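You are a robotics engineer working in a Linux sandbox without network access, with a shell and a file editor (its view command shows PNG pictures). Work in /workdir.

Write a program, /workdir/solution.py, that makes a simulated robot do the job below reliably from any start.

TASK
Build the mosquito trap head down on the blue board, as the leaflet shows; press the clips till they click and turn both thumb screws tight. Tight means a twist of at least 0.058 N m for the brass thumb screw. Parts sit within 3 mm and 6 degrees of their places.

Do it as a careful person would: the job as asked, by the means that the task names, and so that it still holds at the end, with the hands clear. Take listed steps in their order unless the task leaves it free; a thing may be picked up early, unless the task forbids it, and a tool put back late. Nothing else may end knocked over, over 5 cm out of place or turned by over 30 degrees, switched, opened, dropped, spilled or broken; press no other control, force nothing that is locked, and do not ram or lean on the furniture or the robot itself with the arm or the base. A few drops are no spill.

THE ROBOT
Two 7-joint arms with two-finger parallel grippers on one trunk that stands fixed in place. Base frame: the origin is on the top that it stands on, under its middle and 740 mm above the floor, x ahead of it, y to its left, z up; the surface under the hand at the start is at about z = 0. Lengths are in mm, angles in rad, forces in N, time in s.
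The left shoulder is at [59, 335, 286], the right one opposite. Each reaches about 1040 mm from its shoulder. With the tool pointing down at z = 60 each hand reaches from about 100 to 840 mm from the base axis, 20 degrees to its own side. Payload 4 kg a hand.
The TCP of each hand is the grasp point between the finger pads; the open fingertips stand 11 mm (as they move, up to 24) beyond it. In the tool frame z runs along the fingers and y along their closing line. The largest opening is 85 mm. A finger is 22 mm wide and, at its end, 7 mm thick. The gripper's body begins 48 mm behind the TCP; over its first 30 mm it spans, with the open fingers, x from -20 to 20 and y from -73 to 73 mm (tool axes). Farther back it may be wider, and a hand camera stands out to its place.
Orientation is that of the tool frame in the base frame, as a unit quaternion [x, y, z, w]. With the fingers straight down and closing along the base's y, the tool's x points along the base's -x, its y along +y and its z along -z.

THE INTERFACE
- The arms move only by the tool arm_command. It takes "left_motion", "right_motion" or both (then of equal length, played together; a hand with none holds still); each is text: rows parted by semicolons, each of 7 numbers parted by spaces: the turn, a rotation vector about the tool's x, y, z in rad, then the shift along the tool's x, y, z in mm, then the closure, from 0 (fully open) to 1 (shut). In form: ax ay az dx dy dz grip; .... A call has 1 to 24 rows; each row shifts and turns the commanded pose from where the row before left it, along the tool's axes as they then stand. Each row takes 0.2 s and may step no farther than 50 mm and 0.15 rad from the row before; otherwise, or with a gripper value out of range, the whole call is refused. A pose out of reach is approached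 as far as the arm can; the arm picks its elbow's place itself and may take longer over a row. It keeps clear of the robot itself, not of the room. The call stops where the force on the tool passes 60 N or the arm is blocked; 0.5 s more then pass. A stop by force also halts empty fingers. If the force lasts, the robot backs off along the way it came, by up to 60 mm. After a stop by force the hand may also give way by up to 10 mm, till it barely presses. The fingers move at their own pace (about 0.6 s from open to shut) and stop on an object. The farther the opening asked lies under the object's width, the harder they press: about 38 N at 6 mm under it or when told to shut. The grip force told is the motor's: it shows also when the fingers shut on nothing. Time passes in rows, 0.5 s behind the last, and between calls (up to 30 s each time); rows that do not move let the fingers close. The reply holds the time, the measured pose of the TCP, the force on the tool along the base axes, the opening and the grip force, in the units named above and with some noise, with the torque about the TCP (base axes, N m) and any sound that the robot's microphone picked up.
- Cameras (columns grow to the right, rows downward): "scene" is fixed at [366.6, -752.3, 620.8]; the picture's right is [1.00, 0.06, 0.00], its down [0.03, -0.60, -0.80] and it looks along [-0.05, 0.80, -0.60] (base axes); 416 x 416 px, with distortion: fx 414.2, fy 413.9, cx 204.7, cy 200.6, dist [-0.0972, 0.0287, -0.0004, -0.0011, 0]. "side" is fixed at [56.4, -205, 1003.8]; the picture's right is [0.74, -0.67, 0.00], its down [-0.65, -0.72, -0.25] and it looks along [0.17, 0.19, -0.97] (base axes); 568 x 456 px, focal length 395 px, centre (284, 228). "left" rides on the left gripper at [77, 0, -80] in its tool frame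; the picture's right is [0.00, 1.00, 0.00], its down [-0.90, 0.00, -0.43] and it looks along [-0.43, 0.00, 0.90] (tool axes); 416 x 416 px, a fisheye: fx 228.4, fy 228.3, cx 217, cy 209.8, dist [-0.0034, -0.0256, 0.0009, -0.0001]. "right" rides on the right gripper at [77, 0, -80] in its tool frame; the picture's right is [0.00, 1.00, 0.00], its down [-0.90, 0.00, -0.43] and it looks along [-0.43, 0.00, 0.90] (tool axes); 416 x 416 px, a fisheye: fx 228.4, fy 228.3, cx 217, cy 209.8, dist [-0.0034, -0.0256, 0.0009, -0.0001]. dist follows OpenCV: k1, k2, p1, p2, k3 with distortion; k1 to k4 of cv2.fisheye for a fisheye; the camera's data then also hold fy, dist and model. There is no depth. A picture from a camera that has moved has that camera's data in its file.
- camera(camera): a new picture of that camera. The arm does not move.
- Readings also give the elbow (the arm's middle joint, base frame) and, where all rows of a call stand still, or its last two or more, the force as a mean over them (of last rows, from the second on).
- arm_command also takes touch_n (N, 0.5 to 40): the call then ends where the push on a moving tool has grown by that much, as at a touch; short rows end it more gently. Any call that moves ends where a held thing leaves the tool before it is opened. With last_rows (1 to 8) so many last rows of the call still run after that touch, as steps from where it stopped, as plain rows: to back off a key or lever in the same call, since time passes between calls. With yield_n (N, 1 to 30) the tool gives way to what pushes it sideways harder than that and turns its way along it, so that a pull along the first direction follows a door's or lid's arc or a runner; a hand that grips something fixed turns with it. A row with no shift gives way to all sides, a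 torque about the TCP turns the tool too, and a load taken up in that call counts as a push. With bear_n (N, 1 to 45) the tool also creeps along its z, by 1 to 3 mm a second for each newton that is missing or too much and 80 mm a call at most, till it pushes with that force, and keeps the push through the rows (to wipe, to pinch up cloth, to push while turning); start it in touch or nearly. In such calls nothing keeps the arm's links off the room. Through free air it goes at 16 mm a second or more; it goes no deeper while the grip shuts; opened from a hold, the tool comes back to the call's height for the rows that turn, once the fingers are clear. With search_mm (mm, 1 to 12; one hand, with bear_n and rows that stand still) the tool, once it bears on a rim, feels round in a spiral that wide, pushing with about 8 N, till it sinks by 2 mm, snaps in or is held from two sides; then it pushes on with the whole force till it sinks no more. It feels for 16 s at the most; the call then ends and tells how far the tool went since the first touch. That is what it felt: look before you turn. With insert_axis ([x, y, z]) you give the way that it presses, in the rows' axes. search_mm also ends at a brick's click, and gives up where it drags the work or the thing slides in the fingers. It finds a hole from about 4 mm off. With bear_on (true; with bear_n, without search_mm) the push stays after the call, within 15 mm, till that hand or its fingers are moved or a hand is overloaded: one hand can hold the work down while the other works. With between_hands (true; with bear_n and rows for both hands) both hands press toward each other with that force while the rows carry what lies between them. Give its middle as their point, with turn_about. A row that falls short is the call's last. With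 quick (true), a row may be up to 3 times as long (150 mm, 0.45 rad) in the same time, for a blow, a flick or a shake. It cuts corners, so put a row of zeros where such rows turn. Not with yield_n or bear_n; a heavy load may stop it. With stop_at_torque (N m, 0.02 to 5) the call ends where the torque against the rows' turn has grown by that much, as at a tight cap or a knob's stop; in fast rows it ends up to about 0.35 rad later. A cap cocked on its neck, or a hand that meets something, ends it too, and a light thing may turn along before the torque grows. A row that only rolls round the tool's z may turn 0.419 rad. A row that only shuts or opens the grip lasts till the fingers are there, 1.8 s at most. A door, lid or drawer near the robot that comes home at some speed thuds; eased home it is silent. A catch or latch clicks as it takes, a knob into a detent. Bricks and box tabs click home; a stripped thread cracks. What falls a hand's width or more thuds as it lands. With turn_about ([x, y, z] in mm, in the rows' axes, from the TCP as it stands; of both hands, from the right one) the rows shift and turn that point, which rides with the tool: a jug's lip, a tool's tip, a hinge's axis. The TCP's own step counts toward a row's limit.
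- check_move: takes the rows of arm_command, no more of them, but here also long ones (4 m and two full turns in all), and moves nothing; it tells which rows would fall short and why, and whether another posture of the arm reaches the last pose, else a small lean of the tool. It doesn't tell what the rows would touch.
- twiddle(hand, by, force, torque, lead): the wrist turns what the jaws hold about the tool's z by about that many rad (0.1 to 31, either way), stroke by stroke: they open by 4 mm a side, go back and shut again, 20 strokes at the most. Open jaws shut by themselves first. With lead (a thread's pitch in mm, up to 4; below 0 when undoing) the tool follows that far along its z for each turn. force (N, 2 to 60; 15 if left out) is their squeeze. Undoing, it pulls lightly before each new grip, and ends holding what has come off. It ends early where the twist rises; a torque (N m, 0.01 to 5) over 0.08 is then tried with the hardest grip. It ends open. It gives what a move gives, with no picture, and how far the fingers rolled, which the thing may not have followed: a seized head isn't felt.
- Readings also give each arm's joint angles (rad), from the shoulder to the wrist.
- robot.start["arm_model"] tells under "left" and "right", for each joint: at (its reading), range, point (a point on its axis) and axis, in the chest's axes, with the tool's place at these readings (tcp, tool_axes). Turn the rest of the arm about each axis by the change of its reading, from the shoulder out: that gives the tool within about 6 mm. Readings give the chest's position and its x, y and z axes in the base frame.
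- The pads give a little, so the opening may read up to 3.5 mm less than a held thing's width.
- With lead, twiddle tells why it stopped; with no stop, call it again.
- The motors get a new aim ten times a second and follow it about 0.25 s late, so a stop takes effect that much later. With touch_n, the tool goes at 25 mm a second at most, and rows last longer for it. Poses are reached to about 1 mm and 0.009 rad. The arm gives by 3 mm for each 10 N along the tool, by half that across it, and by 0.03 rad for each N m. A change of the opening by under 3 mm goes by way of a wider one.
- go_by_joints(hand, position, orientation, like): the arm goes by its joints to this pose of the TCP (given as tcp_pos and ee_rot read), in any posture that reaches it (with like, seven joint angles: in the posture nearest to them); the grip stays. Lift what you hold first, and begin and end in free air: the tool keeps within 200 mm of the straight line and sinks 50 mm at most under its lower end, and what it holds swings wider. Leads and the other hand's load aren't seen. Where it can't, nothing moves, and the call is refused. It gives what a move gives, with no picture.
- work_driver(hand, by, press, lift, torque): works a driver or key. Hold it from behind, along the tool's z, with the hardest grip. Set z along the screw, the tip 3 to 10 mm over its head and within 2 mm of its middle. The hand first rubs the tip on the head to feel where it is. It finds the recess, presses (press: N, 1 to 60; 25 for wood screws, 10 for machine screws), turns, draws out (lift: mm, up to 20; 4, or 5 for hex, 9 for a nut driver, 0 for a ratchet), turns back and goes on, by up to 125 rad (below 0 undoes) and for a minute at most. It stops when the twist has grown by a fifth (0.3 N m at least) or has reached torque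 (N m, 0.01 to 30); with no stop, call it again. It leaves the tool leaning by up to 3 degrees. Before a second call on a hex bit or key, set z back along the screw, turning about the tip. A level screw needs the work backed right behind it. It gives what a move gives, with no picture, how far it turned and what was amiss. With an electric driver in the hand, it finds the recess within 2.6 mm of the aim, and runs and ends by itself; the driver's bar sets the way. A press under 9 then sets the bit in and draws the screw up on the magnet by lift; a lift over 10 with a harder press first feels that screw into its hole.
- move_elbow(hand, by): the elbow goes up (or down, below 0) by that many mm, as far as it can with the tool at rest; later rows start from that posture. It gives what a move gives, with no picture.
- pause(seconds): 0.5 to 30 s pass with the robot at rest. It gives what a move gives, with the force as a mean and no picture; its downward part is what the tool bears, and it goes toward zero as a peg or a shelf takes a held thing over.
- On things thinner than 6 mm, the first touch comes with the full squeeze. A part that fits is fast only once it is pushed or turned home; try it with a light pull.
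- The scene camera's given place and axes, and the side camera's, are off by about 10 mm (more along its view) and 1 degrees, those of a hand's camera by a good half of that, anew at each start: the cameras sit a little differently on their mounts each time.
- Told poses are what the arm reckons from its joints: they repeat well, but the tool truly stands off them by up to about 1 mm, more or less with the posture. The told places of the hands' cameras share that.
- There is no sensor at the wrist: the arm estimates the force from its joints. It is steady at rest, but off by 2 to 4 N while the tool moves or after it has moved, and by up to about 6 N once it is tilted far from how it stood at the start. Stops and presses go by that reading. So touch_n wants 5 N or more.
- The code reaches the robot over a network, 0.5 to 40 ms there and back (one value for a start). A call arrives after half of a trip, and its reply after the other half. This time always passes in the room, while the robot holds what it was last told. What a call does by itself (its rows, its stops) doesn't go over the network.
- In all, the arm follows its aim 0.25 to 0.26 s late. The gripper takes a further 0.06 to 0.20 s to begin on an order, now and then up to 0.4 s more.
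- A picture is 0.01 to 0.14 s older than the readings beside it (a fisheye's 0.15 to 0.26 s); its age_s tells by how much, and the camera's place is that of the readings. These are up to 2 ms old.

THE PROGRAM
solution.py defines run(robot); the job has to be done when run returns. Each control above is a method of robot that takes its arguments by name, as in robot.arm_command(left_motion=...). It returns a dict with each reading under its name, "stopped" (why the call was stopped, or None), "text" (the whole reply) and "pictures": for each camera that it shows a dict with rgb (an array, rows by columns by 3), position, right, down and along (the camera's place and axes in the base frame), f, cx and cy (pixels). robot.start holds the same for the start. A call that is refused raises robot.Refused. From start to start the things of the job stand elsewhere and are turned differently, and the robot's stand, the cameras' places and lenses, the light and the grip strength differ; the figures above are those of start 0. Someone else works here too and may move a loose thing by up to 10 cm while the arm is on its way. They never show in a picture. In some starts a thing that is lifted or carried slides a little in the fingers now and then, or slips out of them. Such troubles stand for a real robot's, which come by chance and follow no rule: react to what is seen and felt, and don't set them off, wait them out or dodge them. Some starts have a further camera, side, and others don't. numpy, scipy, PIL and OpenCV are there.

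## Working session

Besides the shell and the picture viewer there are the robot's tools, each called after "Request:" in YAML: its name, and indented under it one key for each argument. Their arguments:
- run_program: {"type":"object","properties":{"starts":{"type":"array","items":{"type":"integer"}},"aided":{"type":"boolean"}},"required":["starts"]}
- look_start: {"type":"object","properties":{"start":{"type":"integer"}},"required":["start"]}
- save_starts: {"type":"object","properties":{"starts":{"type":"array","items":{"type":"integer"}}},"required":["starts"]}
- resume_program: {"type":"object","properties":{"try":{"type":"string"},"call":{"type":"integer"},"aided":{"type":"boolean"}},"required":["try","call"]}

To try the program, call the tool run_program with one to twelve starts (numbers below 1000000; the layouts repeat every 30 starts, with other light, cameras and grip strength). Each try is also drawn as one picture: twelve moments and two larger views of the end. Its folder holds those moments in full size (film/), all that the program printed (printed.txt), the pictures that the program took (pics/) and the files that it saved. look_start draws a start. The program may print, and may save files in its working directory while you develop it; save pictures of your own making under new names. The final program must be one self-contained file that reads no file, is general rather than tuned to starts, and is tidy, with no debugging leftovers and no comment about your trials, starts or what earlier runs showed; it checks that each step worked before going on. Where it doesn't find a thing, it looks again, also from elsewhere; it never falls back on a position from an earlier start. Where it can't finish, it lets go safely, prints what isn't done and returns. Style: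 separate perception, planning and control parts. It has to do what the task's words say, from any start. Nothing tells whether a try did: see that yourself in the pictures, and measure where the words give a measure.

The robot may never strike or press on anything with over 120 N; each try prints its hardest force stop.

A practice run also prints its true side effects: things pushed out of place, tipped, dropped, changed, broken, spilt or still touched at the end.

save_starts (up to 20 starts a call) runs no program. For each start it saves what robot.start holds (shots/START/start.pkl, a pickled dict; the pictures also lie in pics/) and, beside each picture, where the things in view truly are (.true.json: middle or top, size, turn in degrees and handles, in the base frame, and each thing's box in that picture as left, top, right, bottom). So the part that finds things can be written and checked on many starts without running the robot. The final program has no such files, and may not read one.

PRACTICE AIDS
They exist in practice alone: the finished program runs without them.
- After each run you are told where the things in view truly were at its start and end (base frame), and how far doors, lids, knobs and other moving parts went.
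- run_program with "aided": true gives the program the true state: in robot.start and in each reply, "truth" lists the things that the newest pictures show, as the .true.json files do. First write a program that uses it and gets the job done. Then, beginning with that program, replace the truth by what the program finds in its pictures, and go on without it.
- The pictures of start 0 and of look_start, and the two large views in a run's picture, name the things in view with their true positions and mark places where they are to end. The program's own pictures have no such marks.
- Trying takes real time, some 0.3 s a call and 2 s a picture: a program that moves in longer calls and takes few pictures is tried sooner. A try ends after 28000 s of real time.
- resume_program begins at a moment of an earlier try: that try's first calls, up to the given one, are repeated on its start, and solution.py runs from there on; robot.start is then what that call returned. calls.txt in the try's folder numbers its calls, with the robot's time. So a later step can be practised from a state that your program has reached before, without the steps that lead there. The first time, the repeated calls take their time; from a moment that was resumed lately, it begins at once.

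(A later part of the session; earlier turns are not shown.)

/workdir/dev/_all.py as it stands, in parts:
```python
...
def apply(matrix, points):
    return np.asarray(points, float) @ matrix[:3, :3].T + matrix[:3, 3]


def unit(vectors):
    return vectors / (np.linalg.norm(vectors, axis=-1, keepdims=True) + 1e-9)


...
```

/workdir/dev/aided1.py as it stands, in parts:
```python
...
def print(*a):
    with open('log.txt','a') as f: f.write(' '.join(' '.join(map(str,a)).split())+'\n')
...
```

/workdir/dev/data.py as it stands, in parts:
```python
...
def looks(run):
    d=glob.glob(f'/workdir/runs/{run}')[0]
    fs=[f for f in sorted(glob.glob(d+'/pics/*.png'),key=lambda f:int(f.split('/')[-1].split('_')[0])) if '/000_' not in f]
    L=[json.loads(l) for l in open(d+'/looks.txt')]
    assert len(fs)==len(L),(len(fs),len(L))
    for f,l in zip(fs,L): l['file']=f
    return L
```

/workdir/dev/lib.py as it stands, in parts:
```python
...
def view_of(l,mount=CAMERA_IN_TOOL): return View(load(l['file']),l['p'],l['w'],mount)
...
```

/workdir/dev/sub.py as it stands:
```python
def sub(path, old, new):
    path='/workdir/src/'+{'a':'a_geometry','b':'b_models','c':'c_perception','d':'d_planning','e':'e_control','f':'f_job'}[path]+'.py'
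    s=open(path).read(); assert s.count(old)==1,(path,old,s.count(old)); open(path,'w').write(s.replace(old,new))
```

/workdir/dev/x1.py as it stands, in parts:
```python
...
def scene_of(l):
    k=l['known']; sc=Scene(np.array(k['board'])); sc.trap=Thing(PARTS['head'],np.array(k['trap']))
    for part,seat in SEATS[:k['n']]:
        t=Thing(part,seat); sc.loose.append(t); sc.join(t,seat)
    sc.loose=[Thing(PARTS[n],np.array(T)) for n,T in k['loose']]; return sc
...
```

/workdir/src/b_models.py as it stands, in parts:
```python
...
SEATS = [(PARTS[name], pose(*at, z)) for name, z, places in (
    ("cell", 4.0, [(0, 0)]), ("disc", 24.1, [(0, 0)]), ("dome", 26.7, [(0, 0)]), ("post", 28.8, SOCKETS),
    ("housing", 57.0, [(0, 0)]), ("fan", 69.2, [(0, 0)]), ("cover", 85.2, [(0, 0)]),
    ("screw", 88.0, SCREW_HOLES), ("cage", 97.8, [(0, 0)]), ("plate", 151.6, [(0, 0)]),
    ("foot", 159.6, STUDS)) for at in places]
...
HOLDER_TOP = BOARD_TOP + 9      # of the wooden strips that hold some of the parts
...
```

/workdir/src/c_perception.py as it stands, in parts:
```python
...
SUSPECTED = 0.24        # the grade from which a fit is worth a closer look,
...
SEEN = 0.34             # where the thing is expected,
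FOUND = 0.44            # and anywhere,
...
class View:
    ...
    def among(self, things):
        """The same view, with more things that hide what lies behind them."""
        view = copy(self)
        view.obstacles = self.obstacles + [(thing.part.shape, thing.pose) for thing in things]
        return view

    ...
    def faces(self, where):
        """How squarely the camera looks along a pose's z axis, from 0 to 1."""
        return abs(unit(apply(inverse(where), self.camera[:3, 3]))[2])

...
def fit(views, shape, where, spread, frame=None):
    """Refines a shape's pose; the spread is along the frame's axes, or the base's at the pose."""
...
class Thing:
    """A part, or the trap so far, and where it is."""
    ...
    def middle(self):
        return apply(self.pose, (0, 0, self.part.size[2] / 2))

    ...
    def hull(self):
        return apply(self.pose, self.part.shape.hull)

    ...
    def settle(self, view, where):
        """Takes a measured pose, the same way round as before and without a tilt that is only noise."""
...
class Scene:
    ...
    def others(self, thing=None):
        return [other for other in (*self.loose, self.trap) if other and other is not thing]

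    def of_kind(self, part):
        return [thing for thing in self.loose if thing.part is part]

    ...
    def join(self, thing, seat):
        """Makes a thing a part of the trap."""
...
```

```bash
cd /workdir; cat src/d_planning.py src/e_control.py
```

```text
# ======================================================================================
# Planning
# ======================================================================================

DOWN = pose(pitch=180)          # the tool pointing down, closing along y, its camera behind
WRIST = np.array([0, 0, -310.0, 1])     # in the tool frame
WRIST_RANGE = (285, 715)        # from the shoulder
UPPER_ARM, FOREARM = 420.0, 315.0
APPROACH = 45.0                 # height over a grasp from which the part is looked at
APPROACH_SPARE = 16.0           # how much wider than the part the fingers come down
STATION_GAP = 2.0               # height over the board at which a part is let go
STATION_COST = 2.0              # of setting a part down and gripping it anew
AWKWARD = 7.0                   # the cost of a grasp from which a station is considered


@dataclass
class Grasp:
    """A way to hold a part, and where it is to be brought so."""
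    side: int               # 1 for the left arm, -1 for the right
    tool: np.ndarray        # the tool in the part's frame
    pinch: np.ndarray       # the point between the pads, in the part's frame
    width: float            # between the pads
    goal: np.ndarray        # the part in the head's frame, as it is let go
    staged: bool = False    # whether the goal is only a station on the way to the seat


def angles_of(tools):
    """Tool poses as their places and their yaws, leans and rolls from pointing down."""
    turns = tools @ DOWN
    leans = -np.degrees(np.arcsin(np.clip(turns[..., 2, 0], -1, 1)))
    rolls = np.degrees(np.arctan2(turns[..., 2, 1], turns[..., 2, 2]))
    return np.concatenate([tools[..., :3, 3], np.stack([yaw_of(turns), leans, rolls], -1)], -1)


def tool_of(angles):
    return pose(*angles) @ DOWN


def line_between(start, goal, pace, turn):
    """Places and angles from one tool pose to another, which never pass the wrist's limit."""
    ends = angles_of(np.array([start, goal]))
    change = np.abs(ends[1] - ends[0])
    return np.linspace(*ends, 2 + int(max(np.hypot(*change[:2]) / pace, change[3:].max() / turn)))


def upright_holds(part):
    """The tool poses in a part's frame by which it is held from above, with their pinch points."""
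    for x, y, yaw in part.pinches:
        for turn in (0, 180):
            for lean in (0, 10, -10, 15, -15, 20, -20, 30, -30):
                # A leaning pad is shifted so that its lower corner stays at the same height.
                corner = np.sign(lean) * PAD * (1 - abs(lean) / 50), 0, part.tip - abs(lean) / 25
                yield (pose(x, y, yaw=yaw + turn) @ pose(*corner, pitch=lean)
                       @ pose(-PAD * np.sign(lean), 0, fingertip(part.width)) @ DOWN,
                       np.array([x, y, part.tip + 5]))


def slanting_holds(part):
    """The holds of a fallen part. The pads clear the ground before and after a quarter turn."""
    toppled, height = part.toppled, part.size[2]
    for spin in part.alike(pose(yaw=toppled.yaw)):
        for turn in (0, 180):
            for slant in (30, 45, 60, 75, 90, 135, 150):
                across, along = PAD * np.abs([np.cos(np.radians(slant)), np.sin(np.radians(slant))])
                middle = ((across - toppled.depth + 1.5, 0, toppled.low + along) if slant <= 90 else
                          (across - toppled.depth - 1, 0, height - 1.5 - along))
                yield (spin @ pose(*middle, pitch=slant) @ pose(z=fingertip(toppled.width), yaw=turn)
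                       @ DOWN, np.array([0, 0, min(part.tip + 5, middle[2] + 5)]))


def fingertips(tool, opening):
    """The gripper's lowest points."""
    points = apply(tool, gripper_probes(opening))
    return points[points[:, 2] < points[:, 2].min() + 8]


def by_side(rated):
    """Rated grasps without their costs; those of the best one's arm come first."""
    return sorted((grasp for _, grasp in rated), key=lambda grasp: grasp.side != rated[0][1].side)


class Planner:
    """Chooses grasps, viewpoints and routes that are in reach and keep clear of things."""

    def __init__(self, shoulders, scene):
        self.shoulders, self.scene = shoulders, scene

    def side_of(self, point):
        """The arm that is nearer to a point."""
        return min(self.shoulders, key=lambda side: abs(self.shoulders[side][1] - point[1]))

    def effort(self, side, tools):
        """How awkward tool poses are for an arm; infinite for those out of reach."""
        wrist = (tools @ WRIST)[..., :3] - self.shoulders[side]
        stretch = np.linalg.norm(wrist, axis=-1)
        yaw, lean, roll = np.moveaxis(angles_of(tools)[..., 3:], -1, 0)
        # Where the upper arm would have to stand upright, the arm swings into another posture.
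        within = ((np.linalg.norm(wrist - (0, 0, UPPER_ARM), axis=-1) > FOREARM + 50)
                  & (WRIST_RANGE[0] <= stretch) & (stretch <= WRIST_RANGE[1])
                  & (-92 <= side * yaw) & (side * yaw <= 172) & (abs(lean) < 66) & (abs(roll) < 25))
        cost = (np.abs(yaw) / 120 + np.maximum(0, -side * yaw - 30) / 20 + np.abs(lean) / 30
                + np.abs(roll) / 10 + np.maximum(0, stretch - 540) / 150)
        return np.where(within, cost, np.inf)

    def ground(self, points):
        """The height of the board or table under the points; beyond the board the leaflet rises."""
        low, high = self.scene.board
        on_board = ((points[:, :2] > low - 25) & (points[:, :2] < high + 25)).all(1)
        return BOARD_TOP * on_board + 1.5 * np.maximum(0, points[:, 0] - high[0] - 20)

    def crowding(self, tool, openings, others, floor):
        """The cost of coming down to a pose and moving the fingers there; infinite for a clash."""
        points = np.vstack([apply(pose(z=rise) @ tool, gripper_probes(openings[0]))
                            for rise in (0, 20)])
        clearance = (points[:, 2] - np.minimum(self.ground(points), floor)).min()
        clearance = min(clearance, (points[:, 2] - self.ground(points))[points[:, 2] > 25].min())
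        for other in others:
            if np.linalg.norm(points[:, :2] - other.middle[:2], axis=1).min() < 90:
                inside = apply(inverse(other.pose), points)
                clearance = min(clearance, other.part.shape.distance(inside).min())
        return np.inf if clearance < -2 else max(0, 2 - clearance) + 4 * self.snags(tool, openings)

    def snags(self, tool, openings):
        """Whether the fingertips would meet a holder."""
        apart = np.vstack([fingertips(tool, each) for each in openings])[:, None] - self.scene.holders
        return ((np.hypot(apart[..., 0], apart[..., 1]) < 4) & (apart[..., 2] < 0)).any()

    def ways(self, thing, seat):
        """Grasps that bring a thing to its seat or, where that is awkward, first to a station."""
        part, others = thing.part, self.scene.others(thing)
        goals = part.alike(pose(z=part.gap) @ seat)
        direct = self.grasps(thing, goals, others)
        yield from by_side([each for each in direct if each[0] < AWKWARD])
        rated = [each for each in direct if each[0] >= AWKWARD]
        for onward, station in self.stations(thing, goals, others)[:12]:
            stages = part.alike(inverse(self.scene.trap.pose) @ pose(z=STATION_GAP) @ station.pose)
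            rated += [(STATION_COST + max(cost, onward), replace(grasp, staged=True))
                      for cost, grasp in self.grasps(thing, stages, others, 2)]
        yield from by_side(sorted(rated, key=itemgetter(0))[:12])

    def grasps(self, thing, goals, others, most=8):
        """Ways to bring a thing to any of the goals, each with its cost, the best first."""
        part, slanting = thing.part, thing.part.toppled and not thing.upright
        tools, pinches = map(np.array, zip(*(slanting_holds if slanting else upright_holds)(part)))
        width = part.toppled.width if slanting else part.width
        picks, places = thing.pose @ tools, self.scene.trap.pose @ np.array(goals)[:, None] @ tools
        twists = np.abs(angles_of(places)[..., 3] - angles_of(picks)[:, 3])
        sides = list(self.shoulders)
        costs = np.array([self.effort(side, picks) + np.maximum(0, -side * picks[:, 1, 3]) / 50
                          + self.effort(side, places) + twists / 100 for side in sides])
        floor = min(BOARD_TOP, thing.hull()[:, 2].min())
        rated, at_pick = [], {}
        for index in np.argsort(costs, axis=None)[:60 * most]:
            arm, goal, hold = np.unravel_index(index, costs.shape)
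            cost = costs[arm, goal, hold]
            if cost >= (rated[most - 1][0] if len(rated) >= most else np.inf):
                break
            if hold not in at_pick:
                at_pick[hold] = self.crowding(picks[hold], (width + APPROACH_SPARE, width), others, floor)
            cost += at_pick[hold]
            if np.isfinite(cost):
                cost += self.crowding(places[goal, hold], (width + part.spare,), others, BOARD_TOP)
            if np.isfinite(cost):
                rated.append((cost, Grasp(sides[arm], tools[hold], pinches[hold], width, goals[goal])))
                rated.sort(key=itemgetter(0))
        return rated[:most]

    def stations(self, thing, goals, others):
        """Poses on free spots of the board from which a thing could go to a goal, with that cost."""
        low, high = self.scene.board
        spots = lattice(low + 40, high - 60, BOARD_TOP, 20)
        marks = np.vstack([self.scene.holders, *[other.hull() for other in others]])
        room = np.array([np.linalg.norm(marks[:, :2] - spot[:2], axis=1).min() for spot in spots])
        worth = np.minimum(room, 90) - np.linalg.norm(spots - thing.middle, axis=1) / 12
        worth[room < np.hypot(*thing.part.size[:2]) + 25] = -np.inf
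        rest, rated = thing.part.rests[0 if thing.upright else -1], []
        for _ in range(5):
            if np.isfinite(worth.max()):
                spot = spots[worth.argmax()]
                worth[np.linalg.norm(spots - spot, axis=1) < 80] = -np.inf
                for yaw in range(0, 360, 30):
                    station = Thing(thing.part, pose(*spot, yaw) @ rest)
                    rated += [(cost, station) for cost, _ in self.grasps(station, goals, others, 1)]
        return sorted(rated, key=itemgetter(0))

    def berth(self, side):
        """Where a hand waits."""
        x, y = self.scene.board.mean(0)
        return tool_of([x + 70, y + 300 * side, 260, 0, 0, 0])

    def over(self, side, point, height, yaw=0.0):
        """The least leaning tool pose in reach that points at a point from some height."""
        tools = np.array([pose(*point, pitch=lean) @ tool_of([0, 0, height, yaw, 0, 0])
                          for lean in (0, 10, 20, 30, -10, -20, -30)])
        return tools[np.isfinite(self.effort(side, tools)).argmax()]

    def viewpoint(self, side, point, height, yaw=0.0):
        """Like over, but high enough to clear whatever stands near."""
        tops = [thing.hull()[:, 2].max() for thing in self.scene.others()
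                if np.linalg.norm((thing.middle - point)[:2]) < 220]
        return self.over(side, point, max(height, max(tops, default=0) + 50 - point[2]), yaw)

    def lookouts(self, near):
        """Points of the board over which to look for a thing, the nearest first."""
        low, high = self.scene.board
        places = [low + (high - low) * (x, y) for x in (0.25, 0.75) for y in (0.1, 0.37, 0.63, 0.9)]
        places.sort(key=lambda place: np.linalg.norm(place - near[:2]))
        return lifted([np.clip(near[:2], low + 40, high - 40), *places], BOARD_TOP)

    def vantages(self, side, point, others):
        """Two tool poses from which the camera sees a point from different sides."""
        def hidden(tool):
            ends = np.array([point + (0, 0, 5), (tool @ CAMERA_IN_TOOL)[:3, 3]])
            return any(other.part.shape.hides(own[:1], own[1])[0]
                       for other in others for own in [apply(inverse(other.pose), ends)])

        return sorted((self.viewpoint(side, point, 90, side * yaw) for yaw in (0, 80, -70, 150)),
                      key=hidden)[:2]

    def route(self, start, goal, probes, things):
        """Tool poses from one to another, just high enough to clear the things on the way."""
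        line = line_between(start, goal, 25, 8)
        blocks = []
        for hull in (thing.hull() for thing in things):
            middle = hull[:, :2].mean(0)
            blocks.append((middle, np.linalg.norm(hull[:, :2] - middle, axis=1).max(), hull[:, 2].max()))
        heights = []
        for angles in line:
            points = apply(tool_of(angles), probes)
            floor = np.maximum(self.ground(points), BOARD_TOP + 18)
            for middle, radius, top in blocks:
                close = np.linalg.norm(points[:, :2] - middle, axis=1) < radius + 25
                floor[close] = np.maximum(floor[close], top)
            heights.append(angles[2] + max(0, (floor + 20 - points[:, 2]).max()))
        apart = np.abs(np.subtract.outer(range(len(line)), range(len(line))))
        line[:, 2] = (np.array(heights) - 30 * np.maximum(apart - 1, 0)).max(1)
        return [tool_of(angles) for angles in line] + [goal]


# ======================================================================================
# Control: the arms
# ======================================================================================

STROKE = 4.1            # rad; as far as the wrist turns a screw with one grip
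TIGHT_TWIST = 0.12      # N m; twice what counts as tight, and well short of stripping the thread


class Trouble(Exception):
    """A step went wrong."""


class Arm:
    """One arm with its gripper and camera. Rows are relative, so it keeps track of its aim."""

    def __init__(self, robot, name, sounds):
        self.robot, self.name, self.sounds = robot, name, sounds
        self.side = 1 if name == "left" else -1
        self.shoulder = np.add(robot.start["chest position"], (59, 335 * self.side, 0))
        self.reading = robot.start
        self.aim = self.pose
        self.closure = max(0.0, 1 - self.opening / 85)
        self.mount = CAMERA_IN_TOOL
        self.posture = None
        self.load = None        # the thing in its fingers, with its pose in the tool frame

    @property
    def pose(self):
        matrix = pose(*self.reading[f"{self.name}_tcp_pos"])
        matrix[:3, :3] = Rotation.from_quat(self.reading[f"{self.name}_ee_rot"]).as_matrix()
        return matrix

    @property
    def opening(self):
        return self.reading[f"{self.name}_grip_width"]

    @property
    def push(self):
        """The upward force on the tool."""
        return self.reading[f"{self.name}_contact_force"][2]

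    def probes(self):
        """Points on the gripper and on its load, in the tool frame."""
        probes = gripper_probes(max(self.opening, 85 * (1 - self.closure)))
        return np.vstack([probes, self.load.hull()]) if self.load else probes

    def call(self, control, **arguments):
        try:
            reply = getattr(self.robot, control)(**arguments)
        except self.robot.Refused as refusal:
            self.aim = self.pose
            raise Trouble(f"{control} was refused: {refusal}") from refusal
        for line in re.findall("^heard.*", reply["text"], re.MULTILINE):
            self.sounds.extend(re.findall("snap|pop", line))
        if f"{self.name}_tcp_pos" in reply:
            self.reading = reply
        return reply

    def _motion(self, rows):
        text = "; ".join(" ".join(f"{value:.5f}" for value in row) for row in rows)
        return {f"{self.name}_motion": text}

    def _rows(self, poses, pace, turn=0.14):
        rows, aim = [], self.aim
        for goal in poses:
            spin = Rotation.from_matrix(aim[:3, :3].T @ goal[:3, :3]).as_rotvec()
            shift = goal[:3, 3] - aim[:3, 3]
            count = int(np.ceil(max(np.linalg.norm(shift) / pace, np.linalg.norm(spin) / turn) - 1e-6))
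            for k in range(count):
                axes = aim[:3, :3] @ Rotation.from_rotvec(spin * k / count).as_matrix()
                rows.append([*spin / count, *axes.T @ shift / count, self.closure])
            aim = goal
        return rows

    def _play(self, rows, **options):
        """Plays rows. Returns whether they ended at a touch that was asked for."""
        for first in range(0, len(rows), 24):
            reply = self.call("arm_command", **self._motion(rows[first:first + 24]), **options)
            ended = reply["stopped"] or "out of reach" in reply["text"]
            if ended:
                self.aim = self.pose
            if self.load and ("left the tool" in reply["text"]
                              or self.opening < 85 * (1 - self.closure) + 0.8):
                self.load = None
                raise Trouble("it slipped out of the fingers")
            if ended and "as much as was asked" not in reply["text"]:
                raise Trouble(f"the {self.name} arm was stopped: {reply['stopped'] or 'out of reach'}")
            if ended:
                return True
        return False

    def move(self, *poses, pace=45.0, settle=0, **options):
        """Goes through poses at some mm a row, then stands still for some rows."""
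        rows = self._rows(poses, pace) + [[0] * 6 + [self.closure]] * settle
        self.aim = poses[-1]
        touched = self._play(rows, **options)
        if settle and not touched:
            error = inverse(self.aim) @ self.pose
            spin = np.degrees(Rotation.from_matrix(error[:3, :3]).as_rotvec())
            self.aim = self.aim @ nudge([*0.4 * error[:3, 3], *0.5 * spin])
        return touched

    def rise(self, by, **options):
        return self.move(pose(z=by) @ self.aim, **options)

    def reaches(self, *poses):
        """Whether the arm can follow a short list of poses."""
        line = [tool_of(angles) for ends in zip((self.aim, *poses), poses)
                for angles in line_between(*ends, 1000, 50)[1:]]
        return "short" not in self.call("check_move", **self._motion(self._rows(line, 1000, 2)))["text"]

    def open_to(self, width):
        self.load = None
        closure = float(np.clip(1 - width / 85, 0, 1))
        if abs(closure - self.closure) > 1e-3:
            self.closure = closure
            self.move(self.aim, settle=1)

    def grip(self, width, load):
        """Shuts the fingers on a thing, which has to stop them at its width."""
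        self.open_to(width - 10)
        if not -min(3.6, 0.6 * width) < self.opening - width < 2.5:
            raise Trouble(f"the fingers shut to {self.opening} mm on it")
        self.load = load

    def raise_elbow(self):
        """Takes up the posture in which the elbow keeps over the board."""
        self.call("move_elbow", hand=self.name, by=100)
        self.posture = list(self.reading[f"{self.name}_joint angles"])

    def is_contorted(self):
        outward = self.side * (self.reading[f"{self.name}_elbow"][1] - self.shoulder[1])
        return outward > 125 or abs(self.reading[f"{self.name}_joint angles"][0]) > 2.2

    def straighten(self, tool):
        """Goes back into the good posture, at a pose in free air."""
        self.call("go_by_joints", hand=self.name, position=tool[:3, 3].tolist(), like=self.posture,
                  orientation=Rotation.from_matrix(tool[:3, :3]).as_quat().tolist())
        self.aim = self.pose

    def view_of(self, picture):
        return View(picture, self.pose[:3, 3], self.opening, self.mount)

    def look(self):
        return self.view_of(self.call("camera", camera=self.name)["pictures"][self.name])

    def calibrate_camera(self):
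        """Measures how the camera sits on the tool; over other ground if the outline is unclear."""
        for shift in (0, -60, -60):
            self.move(pose(x=shift / 2, y=shift * self.side) @ self.aim, settle=2)
            views = []
            for opening in (30, 58, 85):
                self.open_to(opening)
                views.append(self.look())
            mount, support = calibrate(views)
            if support > 0.6:
                self.mount = mount
                return
        raise Trouble(f"the {self.name} camera does not show its gripper")

    def press(self, most):
        """Sinks a millimetre at a time, till a clip is heard or the push reaches the limit."""
        rest, heard = self.push, len(self.sounds)
        for _ in range(18):
            self.rise(-1)
            if len(self.sounds) > heard or self.push - rest > most:
                return

    def stroke(self, width, sink):
        """Grips lightly, turns clockwise as far as the wrist goes, opens and turns back."""
        light, self.closure = 1 - (width - 2.5) / 85, 1 - (width + 8) / 85
        self.aim = self.aim @ pose(z=sink)
        self._play([[0, 0, 0, 0, 0, sink, light]] + [[0, 0, STROKE / 10, 0, 0, 0, light]] * 10
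                   + [[0] * 6 + [self.closure]] + [[0, 0, -STROKE / 10, 0, 0, 0, self.closure]] * 10)

    def twist_tight(self):
        """Turns what is between the fingers a little further. Returns whether it has come tight."""
        reply = self.call("twiddle", hand=self.name, by=3, force=15, torque=TIGHT_TWIST,
                          lead=THREAD_PITCH)
        self.aim, self.closure = self.pose, 1 - self.opening / 85
        if "hold nothing" in reply["text"]:
            raise Trouble("the screw is not between the fingers")
        return "rose to the torque" in reply["text"]
```

```bash
cd /workdir; cat src/f_job.py; cat dev/wrap.py; cat dev/x1.py; cat dev/lib.py; cat dev/sm.py
```

```text
# ======================================================================================
# Control: the job
# ======================================================================================

ATTEMPTS = 6
FEELING = ((0, 0), (0, 1.2), (0, -1.2), (1.2, 0), (-1.2, 0))    # tried in turn where a part catches


class Builder:
    """Finds the parts and fits them one by one, checking each step."""

    def __init__(self, robot):
        self.robot = robot
        self.sounds = []            # what the clips have done since the last part was fitted
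        arms = [Arm(robot, name, self.sounds) for name in ("left", "right")]
        self.arms = {arm.side: arm for arm in arms}
        self.scene = self.planner = None
        self.arm = None             # the arm at work; the other is parked
        self.gauge = None           # the arm whose camera last measured the trap
        self.to_fit = [part.name for part, _ in SEATS]

    def build(self):
        self.survey()
        for part, seat in SEATS:
            thing = self.next_thing(part)
            view = self.install(thing, seat)
            if self.sounds.count("snap") - self.sounds.count("pop") < bool(part.button):
                raise Trouble(f"a clip has sprung open under the {part.name}")
            self.sounds.clear()
            self.to_fit.pop(0)
            self.scene.join(thing, seat)
            self.gauge = self.arm if self.scene.place_trap(view) else None

    # ---- Getting about

    def travel(self, goal, pace=45.0, arm=None):
        arm = arm or self.arm
        route = self.planner.route(arm.aim, goal, arm.probes(), self.scene.others())
        arm.move(*route, pace=pace, settle=2)

    def park(self, arm):
        self.travel(self.planner.berth(arm.side), arm=arm)

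    def use(self, side):
        """Puts an arm to work and the other out of its way."""
        if self.arm is not self.arms[side]:
            self.park(self.arms[-side])
            self.arm = self.arms[side]
        if self.arm.is_contorted():
            with suppress(Trouble):
                self.travel(self.planner.berth(side))
            self.arm.straighten(self.planner.berth(side))

    def take_turn(self, side):
        """Puts an arm to work on the trap, which it measures with its own camera."""
        self.use(side)
        if self.gauge is not self.arm:
            self.measure_trap()

    def let_go(self, opening):
        """Opens the working hand and lifts it clear."""
        self.arm.open_to(opening)
        self.arm.rise(36, pace=12)

    def withdraw(self):
        if self.planner:
            for arm in self.arms.values():
                with suppress(Trouble):
                    self.park(arm)

    # ---- Finding things

    def survey(self):
        """Finds the board, calibrates both cameras over it and lists what lies on it."""
        self.scene = scene = Scene(self.locate_board())
        self.planner = Planner({side: arm.shoulder for side, arm in self.arms.items()}, scene)
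        (x, y), length = scene.board.mean(0), np.ptp(scene.board[:, 1])
        views = []
        for arm in self.arms.values():
            arm.move(tool_of([x + 55, y + 0.3 * length * arm.side, 220, 0, 0, 0]), settle=2)
            arm.raise_elbow()
            arm.calibrate_camera()
            views.append(arm.look())
        scene.take_stock(views)
        for part in PARTS.values():
            with suppress(Trouble):     # it is looked for again when its turn comes
                while len(scene.of_kind(part)) < part.count:
                    self.discover(part)
        scene.trap = self.next_thing(PARTS["head"])
        scene.loose.remove(scene.trap)
        self.use(self.planner.side_of(self.next_thing(SEATS[0][0]).middle))
        view = self.measure_trap()
        scene.trap.pose = plus_end(view, scene.trap.pose)

    def locate_board(self):
        arms = self.arms.values()
        board = find_board([arm.view_of(self.robot.start["pictures"][arm.name]) for arm in arms])
        if board is None:
            for arm in arms:
                arm.move(tool_of([400, 200 * arm.side, 350, 0, 0, 0]), settle=2)
            board = find_board([arm.look() for arm in arms])
        if board is None:
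            raise Trouble("the blue board is not in sight")
        return board

    def look_from(self, tool, opening=85):
        self.travel(tool)
        self.arm.open_to(opening)
        view = self.arm.look()
        self.scene.note_holders(view)
        return view

    def hunt(self, thing, near, *hints):
        """Looks for a thing from several places, and closely wherever it seems to be."""
        hints, refuted = (thing.pose, *hints), []
        for place in self.planner.lookouts(near):
            self.use(self.planner.side_of(place))
            view = self.look_from(self.planner.viewpoint(self.arm.side, place, 180))
            proposed = self.scene.propose(view, thing, hints, refuted)
            if proposed is not None:
                point = Thing(thing.part, proposed).middle
                self.use(self.planner.side_of(point))
                tools = self.planner.vantages(self.arm.side, point, self.scene.others(thing))
                if self.scene.examine([self.look_from(tool) for tool in tools], thing, proposed, hints):
                    return
                refuted.append(point)
        raise Trouble(f"the {thing.part.name} is nowhere to be seen")

    def discover(self, part):
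        thing = Thing(part, pose(*self.scene.board.mean(0), BOARD_TOP))
        self.hunt(thing, thing.middle)
        self.scene.loose.append(thing)

    def next_thing(self, part):
        """A loose thing of a kind; it is looked for if none is known."""
        if not self.scene.of_kind(part):
            self.discover(part)
        return min(self.scene.of_kind(part), key=lambda thing: thing.middle[0] + thing.middle[1] / 10)

    def look_at_trap(self, yaw=0):
        point = *self.scene.trap.pose[:2, 3], self.scene.top()
        return self.look_from(self.planner.over(self.arm.side, point, 69, yaw * self.arm.side), 70)

    def measure_trap(self):
        """Measures the trap from close by, if need be after a search. Returns the view used."""
        view, side = self.look_at_trap(), self.arm.side
        if not self.scene.place_trap(view):
            self.hunt(self.scene.trap, self.scene.trap.middle)
            self.use(side)
            view = self.look_at_trap(30)
            if not self.scene.place_trap(view):
                raise Trouble("the trap cannot be measured")
        self.gauge = self.arm
        return view

    # ---- Fitting one part

    def install(self, thing, seat):
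        """Fits a thing, trying again where a step goes wrong. Returns a view of the result."""
        part = thing.part
        for attempt in range(ATTEMPTS):
            try:
                if attempt:
                    self.take_stock_again(thing, seat)
                if not self.is_caught(thing, seat):
                    self.bring(thing, seat)
                if part.name == "screw":
                    self.screw_in(part, seat)
                elif part.button and not self.clicked():
                    self.click(part, seat)
                return self.inspect(part, seat)
            except Trouble as trouble:
                print(f"{part.name}: {trouble}")
                with suppress(Trouble):
                    self.put_back(thing)
                with suppress(Trouble):
                    self.let_go(self.arm.opening + 10)
        raise Trouble(f"the {part.name} could not be fitted")

    def clicked(self):
        return self.sounds[-1:] == ["snap"]

    def is_caught(self, thing, seat):
        """Whether a clip or a thread holds the thing, so that it must not be picked up."""
        if thing.part.name == "screw":
            return thing.gap_to(self.scene.trap.pose @ seat) < 9
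        return self.clicked()

    def take_stock_again(self, thing, seat):
        """Finds out where a mishap has left the thing and the trap."""
        if not self.clicked():
            near = (thing.middle + self.arm.pose[:3, 3]) / 2
            self.hunt(thing, near, self.scene.trap.pose @ seat)
        self.gauge = None

    def bring(self, thing, seat):
        """Moves a thing into its seat, by way of a station if no grasp serves both places."""
        for _ in range(3):
            grasp = self.approach(thing, seat)
            self.pick(thing, grasp)
            self.set_down(thing, grasp)
            if not grasp.staged:
                return
        raise Trouble("it cannot be turned the right way up")

    def choose(self, thing, seat):
        """The best grasp that the arm can follow."""
        for grasp in self.planner.ways(thing, seat):
            self.take_turn(grasp.side)
            pick, place = thing.pose @ grasp.tool, self.scene.trap.pose @ grasp.goal @ grasp.tool
            if self.arm.reaches(pose(z=APPROACH) @ pick, pick, pose(z=60) @ place, place):
                return grasp
        raise Trouble("no grasp of it is in reach")

    def approach(self, thing, seat):
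        """Brings the open hand over a thing, till that is seen to lie still and to be free."""
        for _ in range(8):
            grasp, before = self.choose(thing, seat), thing.pose
            openings = grasp.width + APPROACH_SPARE, grasp.width
            tight = self.planner.snags(thing.pose @ grasp.tool, openings)
            self.arm.open_to(openings[0])
            view = self.look_from(pose(z=APPROACH) @ thing.pose @ grasp.tool, openings[0])
            if self.scene.check(view, thing):
                free = tight or not self.planner.snags(thing.pose @ grasp.tool, openings)
                if free and thing.gap_to(before) < 5:
                    return grasp
            else:
                self.hunt(thing, thing.middle)
        raise Trouble("it does not lie still")

    def pick(self, thing, grasp):
        """Comes down on a thing, looks exactly where it lies between the fingers, and lifts it."""
        arm, goal = self.arm, thing.pose @ grasp.tool
        arm.move(pose(z=APPROACH - 12) @ goal, pace=12)
        if arm.move(goal, pace=5, settle=1, touch_n=8):
            if arm.pose[2, 3] > goal[2, 3] + 3:
                self.scene.note_obstacle(fingertips(arm.pose, arm.opening))
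                raise Trouble("the fingers met something on the way down")
            arm.rise(2, settle=2)
        view = arm.look()
        found = fit([view], thing.part.shape, thing.pose, (2, 2, 0.3, 0.3, 0.3, 2))
        if found.quality < GLIMPSED or thing.gap_to(found.pose) > 4.5:
            raise Trouble("it is not between the fingers")
        planned = inverse(grasp.tool)
        x, _, z = apply(inverse(view.tool) @ found.pose, grasp.pinch) - apply(planned, grasp.pinch)
        arm.grip(grasp.width, Thing(thing.part, pose(x, 0, z) @ planned))
        arm.rise(20, pace=8)

    def set_down(self, thing, grasp):
        """Carries the thing over its goal, lowers it gently and lets it go."""
        arm, trap, part, as_picked = self.arm, self.scene.trap, thing.part, self.arm.load
        entry = part.entry - part.gap

        def at(height, offset=(0, 0)):
            return trap.pose @ pose(*offset, height) @ grasp.goal @ inverse(arm.load.pose)

        self.travel(at(entry), pace=35)
        for offset in FEELING:
            view = arm.look()
            arm.load = in_fingers(view, as_picked, grasp.pinch)
            beyond = view.among([Thing(part, view.tool @ arm.load.pose)])
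            if not grasp.staged:
                self.scene.place_trap(beyond, (1.2, 1.2, 0.3, 0.2, 0.2, 0.7), least=0.5, points=130)
            arm.move(at(entry - 2, offset), at(10, offset), pace=6)
            arm.move(at(0, offset), pace=1.5, touch_n=5)
            if self.clicked() or arm.pose[2, 3] < at(2.5)[2, 3]:
                thing.pose = trap.pose @ pose(z=-STATION_GAP) @ grasp.goal
                self.let_go(grasp.width + part.spare)
                return
            arm.move(at(entry), pace=6, settle=2)
        raise Trouble("it does not go into its seat")

    def put_back(self, thing):
        """Takes what the hand holds back to where it was picked."""
        arm = self.arm
        if arm.load and not self.clicked():
            back = thing.pose @ inverse(arm.load.pose)
            self.travel(pose(z=20) @ back, pace=35)
            arm.move(pose(z=1) @ back, pace=3, touch_n=5)

    def click(self, part, seat):
        """Presses the part with the shut fingertips till its clip clicks."""
        arm, trap = self.arm, self.scene.trap
        button = apply(trap.pose @ seat, part.button)
        start = self.planner.over(arm.side, button, fingertip(0) + part.gap + 2.5,
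                                  wrap(yaw_of(trap.pose), 90))
        self.travel(pose(z=self.scene.top() + 10 - button[2]) @ start)
        arm.open_to(0)
        arm.move(start, pace=10, settle=2)
        arm.press(part.force)
        arm.rise(20, pace=10)
        if not self.clicked():
            raise Trouble("it does not click")

    def screw_in(self, part, seat):
        """Runs a screw down by long light strokes of the right wrist and then twists it tight."""
        self.take_turn(-1)
        arm, depth = self.arm, THREAD_PITCH * THREAD_TURNS
        grip = apply(self.scene.trap.pose @ seat, (0, 0, part.tip + depth + fingertip(part.width)))
        tool = tool_of([*grip, 0, 0, 0])
        arm.open_to(part.width + part.spare)
        self.travel(pose(z=20) @ tool)
        arm.move(tool, pace=5, settle=1)
        strokes = int(2 * np.pi * THREAD_TURNS / STROKE)
        for _ in range(strokes):
            arm.stroke(part.width, depth / strokes)
        if not any(arm.twist_tight() for _ in range(8)):
            raise Trouble("it does not come tight")
        arm.rise(25, pace=10)

    def inspect(self, part, seat):
        """A view of the trap with the new part. One that has no clip has to be seen in its seat."""
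        for yaw in (0, 30):
            view = self.look_at_trap(yaw)
            if self.clicked() if part.button else self.scene.is_seated(view, part, seat):
                return view
        raise Trouble("it does not sit in its seat")


def run(robot):
    builder = Builder(robot)
    try:
        builder.build()
    except Trouble as trouble:
        print(f"Not finished: {trouble}. Still to fit: {', '.join(builder.to_fit)}.")
    else:
        print("The trap is built.")
    builder.withdraw()


# ---- development logging
import json as _json, time as _time, traceback as _tb, sys as _sys, pickle as _pk, random as _rnd
def _log(*a):
    with open('log.txt', 'a') as f: f.write(' '.join(' '.join(map(str, a)).split()) + '\n')
def _p(T): return '(%.1f %.1f %.1f y%.1f t%.1f)' % (*T[:3, 3], yaw_of(T), tilt_of(T))
def _names():
    f, out = _sys._getframe(2), []
    while f:
        if isinstance(f.f_locals.get('self'), Builder) and f.f_code.co_name != 'outer': out.append(f.f_code.co_name)
        f = f.f_back
    return out
_call = Arm.call
_count = [0]; _B = []
def _logged(self, control, **kw):
    try: r = _call(self, control, **kw)
    except Trouble as t: _log('!! REFUSED', control, t); raise
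    who = ([n for n in _names() if n not in ('look_from', '_dropping')] or [''])[0]; _count[0] += 1
    known = ('clock', 'left_', 'right_', 'chest', 'left joints', 'right joints')
    extra = [l[:22] if 'as much as was asked' in l else l for l in r['text'].split('\n') if l and not l.startswith(known) and control != 'camera' and 'every row' not in l]
    if control == 'camera':
        T = r.get('truth'); T = T['things'] if isinstance(T, dict) else T
        sc = _B[0].scene
        known = dict(loose=[(t.part.name, t.pose) for t in sc.loose], trap=sc.trap and sc.trap.pose, n=len(sc.fitted), board=sc.board)
        with open('looks.txt', 'a') as f: f.write(_json.dumps(dict(tag=who, call=_count[0], cam=self.name, p=self.pose[:3, 3].tolist(), w=float(self.opening), mount=self.mount.tolist(), truth=T, known=known), default=lambda a: np.asarray(a).tolist()) + '\n')
        _log('#%d' % _count[0], 'LOOK', who)
    elif control != 'check_move' or extra:
        a = angles_of(self.pose)
        _log('#%d %.1f' % (_count[0], self.reading['clock']), self.name[0], who, control if control != 'arm_command' else '', '(%.1f %.1f %.1f | %.0f %.0f %.0f)' % tuple(a), 'e', np.round((self.pose - self.aim)[:3, 3], 1), 'F', np.round(self.reading[self.name + '_contact_force'], 1), 'w', self.opening, 'el', int(self.reading[self.name + '_elbow'][1]), 'j', self.reading[self.name + '_joint angles'][0], self.reading[self.name + '_joint angles'][1], extra or '')
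    return r
Arm.call = _logged
def _logfit(inner):
    def logged(view, shape, where, *a, **k):
        f = inner(view, shape, where, *a, **k); who = _sys._getframe(1).f_code.co_name
        if who in ('pick', 'check', 'in_fingers', 'place_trap', 'is_seated'):
            n = next((p.name for p in PARTS.values() if p.shape is shape), 'trap')
            if who == 'place_trap' and 'set_down' in _names(): who = 'beyond'
            _log('  FIT', who, n, _p(f.pose), 'd', np.round((f.pose - where)[:3, 3], 1), 's%.2f p0 n%d q%.2f' % (f.sureness, f.points, f.quality))
        _last.append(f)
        return f
    return logged
_last = []
fit = _logfit(fit)
def _note(cls, name, after=None):
    inner = getattr(cls, name)
    def outer(self, *a, **k):
        if not _B: _B.append(self)
        t0 = _time.process_time(); _last.clear()
        if not after: _log('==', name, a[0].part.name, 'cpu %.0f' % t0)
        try: r = inner(self, *a, **k)
        except Trouble as t:
            if not getattr(t, 'told', 0): _log('!!', name, t); t.told = 1
            raise
        if after and after(self, r, *a): _log('--', name, after(self, r, *a), '%.1fs' % (_time.process_time() - t0))
        return r
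    setattr(cls, name, outer)
_note(Builder, 'install')
_note(Builder, 'survey', lambda s, r: [np.round(s.scene.board).tolist(), len(s.scene.holders)] + [t.part.name + _p(t.pose) for t in s.scene.others()])
def _best(): return ' '.join('%s %.2f;' % (_p(f.pose), f.sureness) for f in sorted(_last, key=lambda f: -f.sureness)[:1])
_note(Scene, 'propose', lambda s, r, *a: _best() if r is not None else 'none')
_note(Scene, 'examine', lambda s, r, v, t, *a: '%s %s' % (_p(t.pose) if r else 'REFUTED', _best()))
_note(Builder, 'choose', lambda s, r, t, seat: 'side %d w%.0f %s pick %s place %s' % (r.side, r.width, 'STAGED' * r.staged, np.round(angles_of(t.pose @ r.tool)), np.round(angles_of(s.scene.trap.pose @ r.goal @ r.tool))))
for _n in ('hunt', 'approach', 'pick', 'set_down', 'put_back', 'click', 'screw_in', 'inspect', 'let_go'): _note(Builder, _n, lambda *a: None)

# ---- injected drops
_travel = Builder.travel; _drops = {}
def _dropping(self, goal, pace=45.0, arm=None):
    a = self.arm
    if a and a.load and _names()[0] == 'set_down' and len(self.scene.fitted) in _drops:
        share = _drops.pop(len(self.scene.fitted))
        route = self.planner.route(a.aim, goal, a.probes(), self.scene.others())
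        k = max(1, round(share * len(route))); a.move(*route[:k], pace=pace)
        _log('!! INJECT drop', a.load.part.name, share, _p(a.pose @ a.load.pose))
        w = 1 - (a.opening + 8) / 85
        a.call('arm_command', **a._motion([[0] * 6 + [w]] * 2 + [[0] * 6 + [a.closure]] * 3)); a.move(a.aim, settle=1)
    return _travel(self, goal, pace, arm)
Builder.travel = _dropping
_run = run
def run(robot):
    rng = _rnd.Random(int(robot.start['pictures']['left']['rgb'].astype(int).sum()))
    for k in rng.sample(INJECT[1], INJECT[0]): _drops[k] = rng.choice(INJECT[2])
    _log('drops', _drops)
    try: _run(robot)
    except Exception: _log(_tb.format_exc()); raise
# offline: propose on the recorded hunt views of a run, examine with pairs of them
from lib import *
import sys,time
def scene_of(l):
    k=l['known']; sc=Scene(np.array(k['board'])); sc.trap=Thing(PARTS['head'],np.array(k['trap']))
    for part,seat in SEATS[:k['n']]:
        t=Thing(part,seat); sc.loose.append(t); sc.join(t,seat)
    sc.loose=[Thing(PARTS[n],np.array(T)) for n,T in k['loose']]; return sc
def P(T): return '(%.0f %.0f %.0f y%.0f t%.0f)'%(*T[:3,3],yaw_of(T),tilt_of(T))
if __name__=='__main__':
  for run,name,first in (('028_start10','disc',60),('028_start4','cell',40),('028_start8','housing',200),('028_start0','screw',288),('028_start0','screw',320),('028_start1','screw',280)):
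    L=[l for l in looks(run) if l['call']>=first and l['tag']=='look_around'][:4]; sc=scene_of(L[0]); part=PARTS[name]
    tr=[(t['centre'],t['yaw'],t['tilt']) for t in L[0]['truth'] if name in t['name']]; print(run,name,tr)
    thing=min(sc.of_kind(part),key=lambda t:-t.middle[2] if first==320 else t.middle[0]+t.middle[1]/10); V=[view_of(l,np.array(l['mount'])) for l in L]; hints=(thing.pose,sc.trap.pose@SEATS[len(sc.fitted)][1]); t0=time.time()
    R=[sc.propose(v,thing,hints,[]) for v in V]; print('  ',[r is not None and P(r) for r in R],'%.0fs'%(time.time()-t0)); t0=time.time()
    r=next((r for r in R if r is not None),None)
    if r is not None:
        V.sort(key=lambda v:np.linalg.norm(v.camera[:3,3]-r[:3,3])); ok=sc.examine(V[:2],thing,r,hints); print('  ',ok,P(thing.pose),thing.middle,'%.0fs'%(time.time()-t0))
import glob,os,json
_src=''.join(open(f).read() for f in sorted(glob.glob('/workdir/src/[a-z]_*.py')))
open('/workdir/dev/_all.py','w').write(_src)
from _all import *
from data import looks
from geo import load
from PIL import Image
np.set_printoptions(precision=2,suppress=True,linewidth=200)
def view_of(l,mount=CAMERA_IN_TOOL): return View(load(l['file']),l['p'],l['w'],mount)
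def crop(view,items,at=None,half=None,n=450,gamma=1):
    "zoomed picture with the model's visible edge points; items: (shape,pose)"
    E=[view.edges(s,T) for s,T in items]; uv=np.vstack([e[1] for e in E])
    c=(uv.min(0)+uv.max(0))/2 if at is None else np.array(at,float); half=half or (uv.max(0)-uv.min(0)).max()/2+8
    K=n/2/half; M=np.array([[K,0,n/2-K*c[0]],[0,K,n/2-K*c[1]]])
    im=cv2.warpAffine((255*(view.picture['rgb']/255.)**gamma).astype(np.uint8),M,(n,n),flags=cv2.INTER_CUBIC)
    for k,e in enumerate(E):
        for u in e[1]: cv2.circle(im,tuple(np.round(M@[*u,1]).astype(int).tolist()),1,[(255,0,0),(0,255,0),(255,255,0)][k%3],-1)
    return im
def show(ims,nc=4,out='/workdir/v.png'):
    ims=list(ims)
    while len(ims)%nc: ims.append(ims[0]*0)
    Image.fromarray(np.vstack([np.hstack(ims[i:i+nc]) for i in range(0,len(ims),nc)])).save(out)
SH=dict(head=HEAD,cell=CELL,disc=DISC,dome=DOME,post=POST,housing=HOUSING,fan=FAN,cover=COVER,screw=SCREW,cage=CAGE,plate=PLATE,foot=FOOT)
HOME=dict(head=[pose(300,-78,12)],cell=[pose(248,152,12)],disc=[pose(330,169,12)],dome=[pose(470,42,12)],post=[pose(265,232,12),pose(265,277,12)],housing=[pose(445,212,12)],fan=[pose(360,312,12)],cover=[pose(280,-238,14)],
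  screw=[pose(475,-68,14),pose(475,-18,14)],cage=[pose(435,-178,12)],plate=[pose(435,-321,12)],foot=[pose(x,y,12) for x,y in ((238,-333),(272,-369),(306,-333),(340,-369))])
def home_of(l):
    n=l['tag'].split()[-1]; return n,min(HOME[n],key=lambda T:np.linalg.norm(T[:2,3]-l['p'][:2]))
import sys,glob,re
run=sys.argv[1]; most=int(sys.argv[2]) if len(sys.argv)>2 else 16
for d in sorted(glob.glob(f'/workdir/runs/{int(run):03d}_start*'),key=lambda s:int(s.split('start')[1])):
    if len(sys.argv)>3 and d.split('start')[1] not in sys.argv[3:]: continue
    print('=====',d.split('/')[-1]); cur=''; n=0; tries=0
    for l in open(d+'/log.txt'):
        l=l.rstrip()
        if l.startswith('== install'): cur=l.split()[2]; continue
        show=False
        if l.startswith('!!') or l.startswith('-- propose') or l.startswith('-- examine') or 'go_by' in l or 'STAGED' in l: show=True
        if l.startswith('-- choose'):
            tries=0
            a=[float(x) for x in re.findall(r'-?\d+\.',l.split('pick')[1])]
            if max(abs(a[4]),abs(a[10]))>29: show=True
        if 'LOOK set_down' in l:
            tries+=1; show=tries>1
        if re.search(r'pop|crack|blocked|out of reach.*row',l) and 'move_elbow' not in l: show=True
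        m=re.match(r'FIT (\w+) (\w+) \((\S+) (\S+) (\S+) y(\S+) t(\S+)\) d \[(.*)\] s(\S+) p(\S+) n(\S+) q(\S+)',l)
        if m:
            dd=[float(x) for x in m[8].split()]
            if m[2]not in('trap','head') and (max(map(abs,dd))>(5 if m[1]=='check' else 2.6) or float(m[7])>3.5 or float(m[12])<0.36): show=True
            if m[2] in('trap','head') and m[1]!='beyond' and (max(map(abs,dd))>4.5 or float(m[12])<0.45): show=True
        if 'Traceback' in l: print(l[-700:])
        if show:
            n+=1
            if n<=most: print(' ',cur,'|',re.sub(r' e \[.*?\]| el -?\d+| s0.\d\d p\S+','',l)[:170])
    if n>most: print('  ...',n)
```

```bash
cd /workdir/dev; cat sub.py; cat build.py; cat > x2.py <<'EOF'
# sureness / quality of true fits in close views (approach + check) for every part
from lib import *
from x1 import scene_of
import collections
R=collections.defaultdict(list)
for run in ('027_start2','027_start5','027_start9','027_start3'):
    for l in looks(run):
        if l['tag']!='approach': continue
        sc=scene_of(l); part=SEATS[len(sc.fitted)][0]; v=view_of(l,np.array(l['mount']))
        t=min(sc.of_kind(part),key=lambda t:np.linalg.norm(t.middle[:2]-l['p'][:2]))
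        f=fit([v.among(sc.others(t))],part.shape,t.pose,(2.5,2.5,1.5,1,1,5)); R[part.name].append((f.sureness,f.quality))
for n,r in R.items(): print(n,' '.join('%.2f/%.2f'%x for x in r))
EOF
python x2.py
```

```text
def sub(path, old, new):
    path='/workdir/src/'+{'a':'a_geometry','b':'b_models','c':'c_perception','d':'d_planning','e':'e_control','f':'f_job'}[path]+'.py'
    s=open(path).read(); assert s.count(old)==1,(path,old,s.count(old)); open(path,'w').write(s.replace(old,new))
import glob,sys
s=''.join(open(f).read() for f in sorted(glob.glob('/workdir/src/[a-z]_*.py')))
if 'final' not in sys.argv: s+=open('/workdir/dev/wrap.py').read()+'INJECT = %s\n'%(sys.argv[1] if len(sys.argv)>1 else '0, [], []')
open('/workdir/solution.py','w').write(s); compile(s,'s','exec'); print(len(s.splitlines()),'lines')
cell 0.53/0.58 0.44/0.50 0.52/0.58 0.51/0.57 0.44/0.50 0.39/0.46 0.46/0.53 0.43/0.50
disc 0.60/0.67 0.60/0.66 0.58/0.63 0.53/0.59
dome 0.57/0.61 0.61/0.66 0.54/0.57 0.60/0.63
post 0.77/0.79 0.81/0.83 0.76/0.82 0.80/0.82 0.79/0.83 0.82/0.85 0.75/0.76 0.81/0.82
housing 0.88/0.89 0.82/0.85 0.87/0.89 0.81/0.86
fan 0.50/0.56 0.47/0.53 0.44/0.48 0.42/0.51
cover 0.69/0.74 0.69/0.77 0.67/0.76 0.64/0.74
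screw 0.53/0.59 0.58/0.63 0.54/0.62 0.57/0.64 0.48/0.54 0.55/0.62 0.55/0.63 0.48/0.55
cage 0.70/0.73 0.20/0.33 0.69/0.71 0.69/0.71 0.62/0.66 0.64/0.68
plate 0.77/0.81 0.72/0.77 0.68/0.75 0.69/0.76
foot 0.66/0.75 0.70/0.76 0.78/0.82 0.78/0.82 0.70/0.74 0.76/0.83 0.77/0.81 0.75/0.80 0.69/0.76 0.72/0.76 0.74/0.80 0.77/0.81 0.65/0.71 0.75/0.79 0.74/0.79 0.77/0.81
```

```bash
cd /workdir/dev; cat > e1.py <<'EOF'
from sub import sub
sub('c','''            middle = Thing(thing.part, found.pose).middle
            if found.sureness > SUSPECTED and all(np.linalg.norm(middle - each) > 15 for each in refuted):
                return found.pose''','''            middle = Thing(thing.part, found.pose).middle
            if (found.sureness > SUSPECTED and self._is_new(view, thing, found.pose)
                    and all(np.linalg.norm(middle - each) > 15 for each in refuted)):
                return found.pose''')
sub('c','''        if best.sureness > FOUND and self._is_free(views[0], thing, best.pose, alike_only=True):
            thing.settle(max(views, key=lambda view: view.faces(best.pose)), best.pose)
            return True
        return False
''','''        found = best.quality > FOUND and best.sureness > SEEN and self._is_new(views[0], thing, best.pose)
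        if found:
            thing.settle(max(views, key=lambda view: view.faces(best.pose)), best.pose)
        return found
''')
sub('c','''    def _is_free(self, view, thing, where, alike_only=False):
        """Whether nothing else is known to be where a thing seems to be."""
        part, seeming = thing.part, Thing(thing.part, where)
        sight = unit(seeming.middle - view.camera[:3, 3])
        twins = [other.middle for other in self.of_kind(part) if other is not thing]
        twins += [apply(self.trap.pose, other.middle) for other in self.fitted if other.part is part]
        if any(np.linalg.norm(np.cross(twin - seeming.middle, sight)) < 12 for twin in twins):
            return False
        if seeming.middle[0] > self.board[1, 0] + 5:        # the leaflet and its drawings are there
            return False
        return alike_only or seeming.hull()[:, 2].min() > HOLDER_TOP + 8 or all(
            np.linalg.norm((seeming.middle - other.middle)[:2])
            > max(13, min(part.size[:2]) + min(other.part.size[:2]) - 8) for other in self.others(thing))
''','''    def _is_new(self, view, thing, where):
        """Whether what seems to be the thing is neither its twin nor a drawing on the leaflet."""
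        part, middle = thing.part, Thing(thing.part, where).middle
        sight = unit(middle - view.camera[:3, 3])
        twins = [other.middle for other in self.of_kind(part) if other is not thing]
        twins += [apply(self.trap.pose, other.middle) for other in self.fitted if other.part is part]
        return middle[0] < self.board[1, 0] + 5 and all(
            np.linalg.norm(np.cross(twin - middle, sight)) > 12 for twin in twins)

    def _is_free(self, view, thing, where):
        """Whether nothing else is known to be where a thing seems to be."""
        part, seeming = thing.part, Thing(thing.part, where)
        return self._is_new(view, thing, where) and (seeming.hull()[:, 2].min() > HOLDER_TOP + 8 or all(
            np.linalg.norm((seeming.middle - other.middle)[:2])
            > max(13, min(part.size[:2]) + min(other.part.size[:2]) - 8) for other in self.others(thing)))
''')
EOF
python e1.py; sed -i "s/'%s %.2f;' % (_p(f.pose), f.sureness)/'%s %.2f\/%.2f;' % (_p(f.pose), f.sureness, f.quality)/" wrap.py; python build.py "2, list(range(16)), [0.15,0.15,0.4,0.7,1.0]"
```

```text
1793 lines
```

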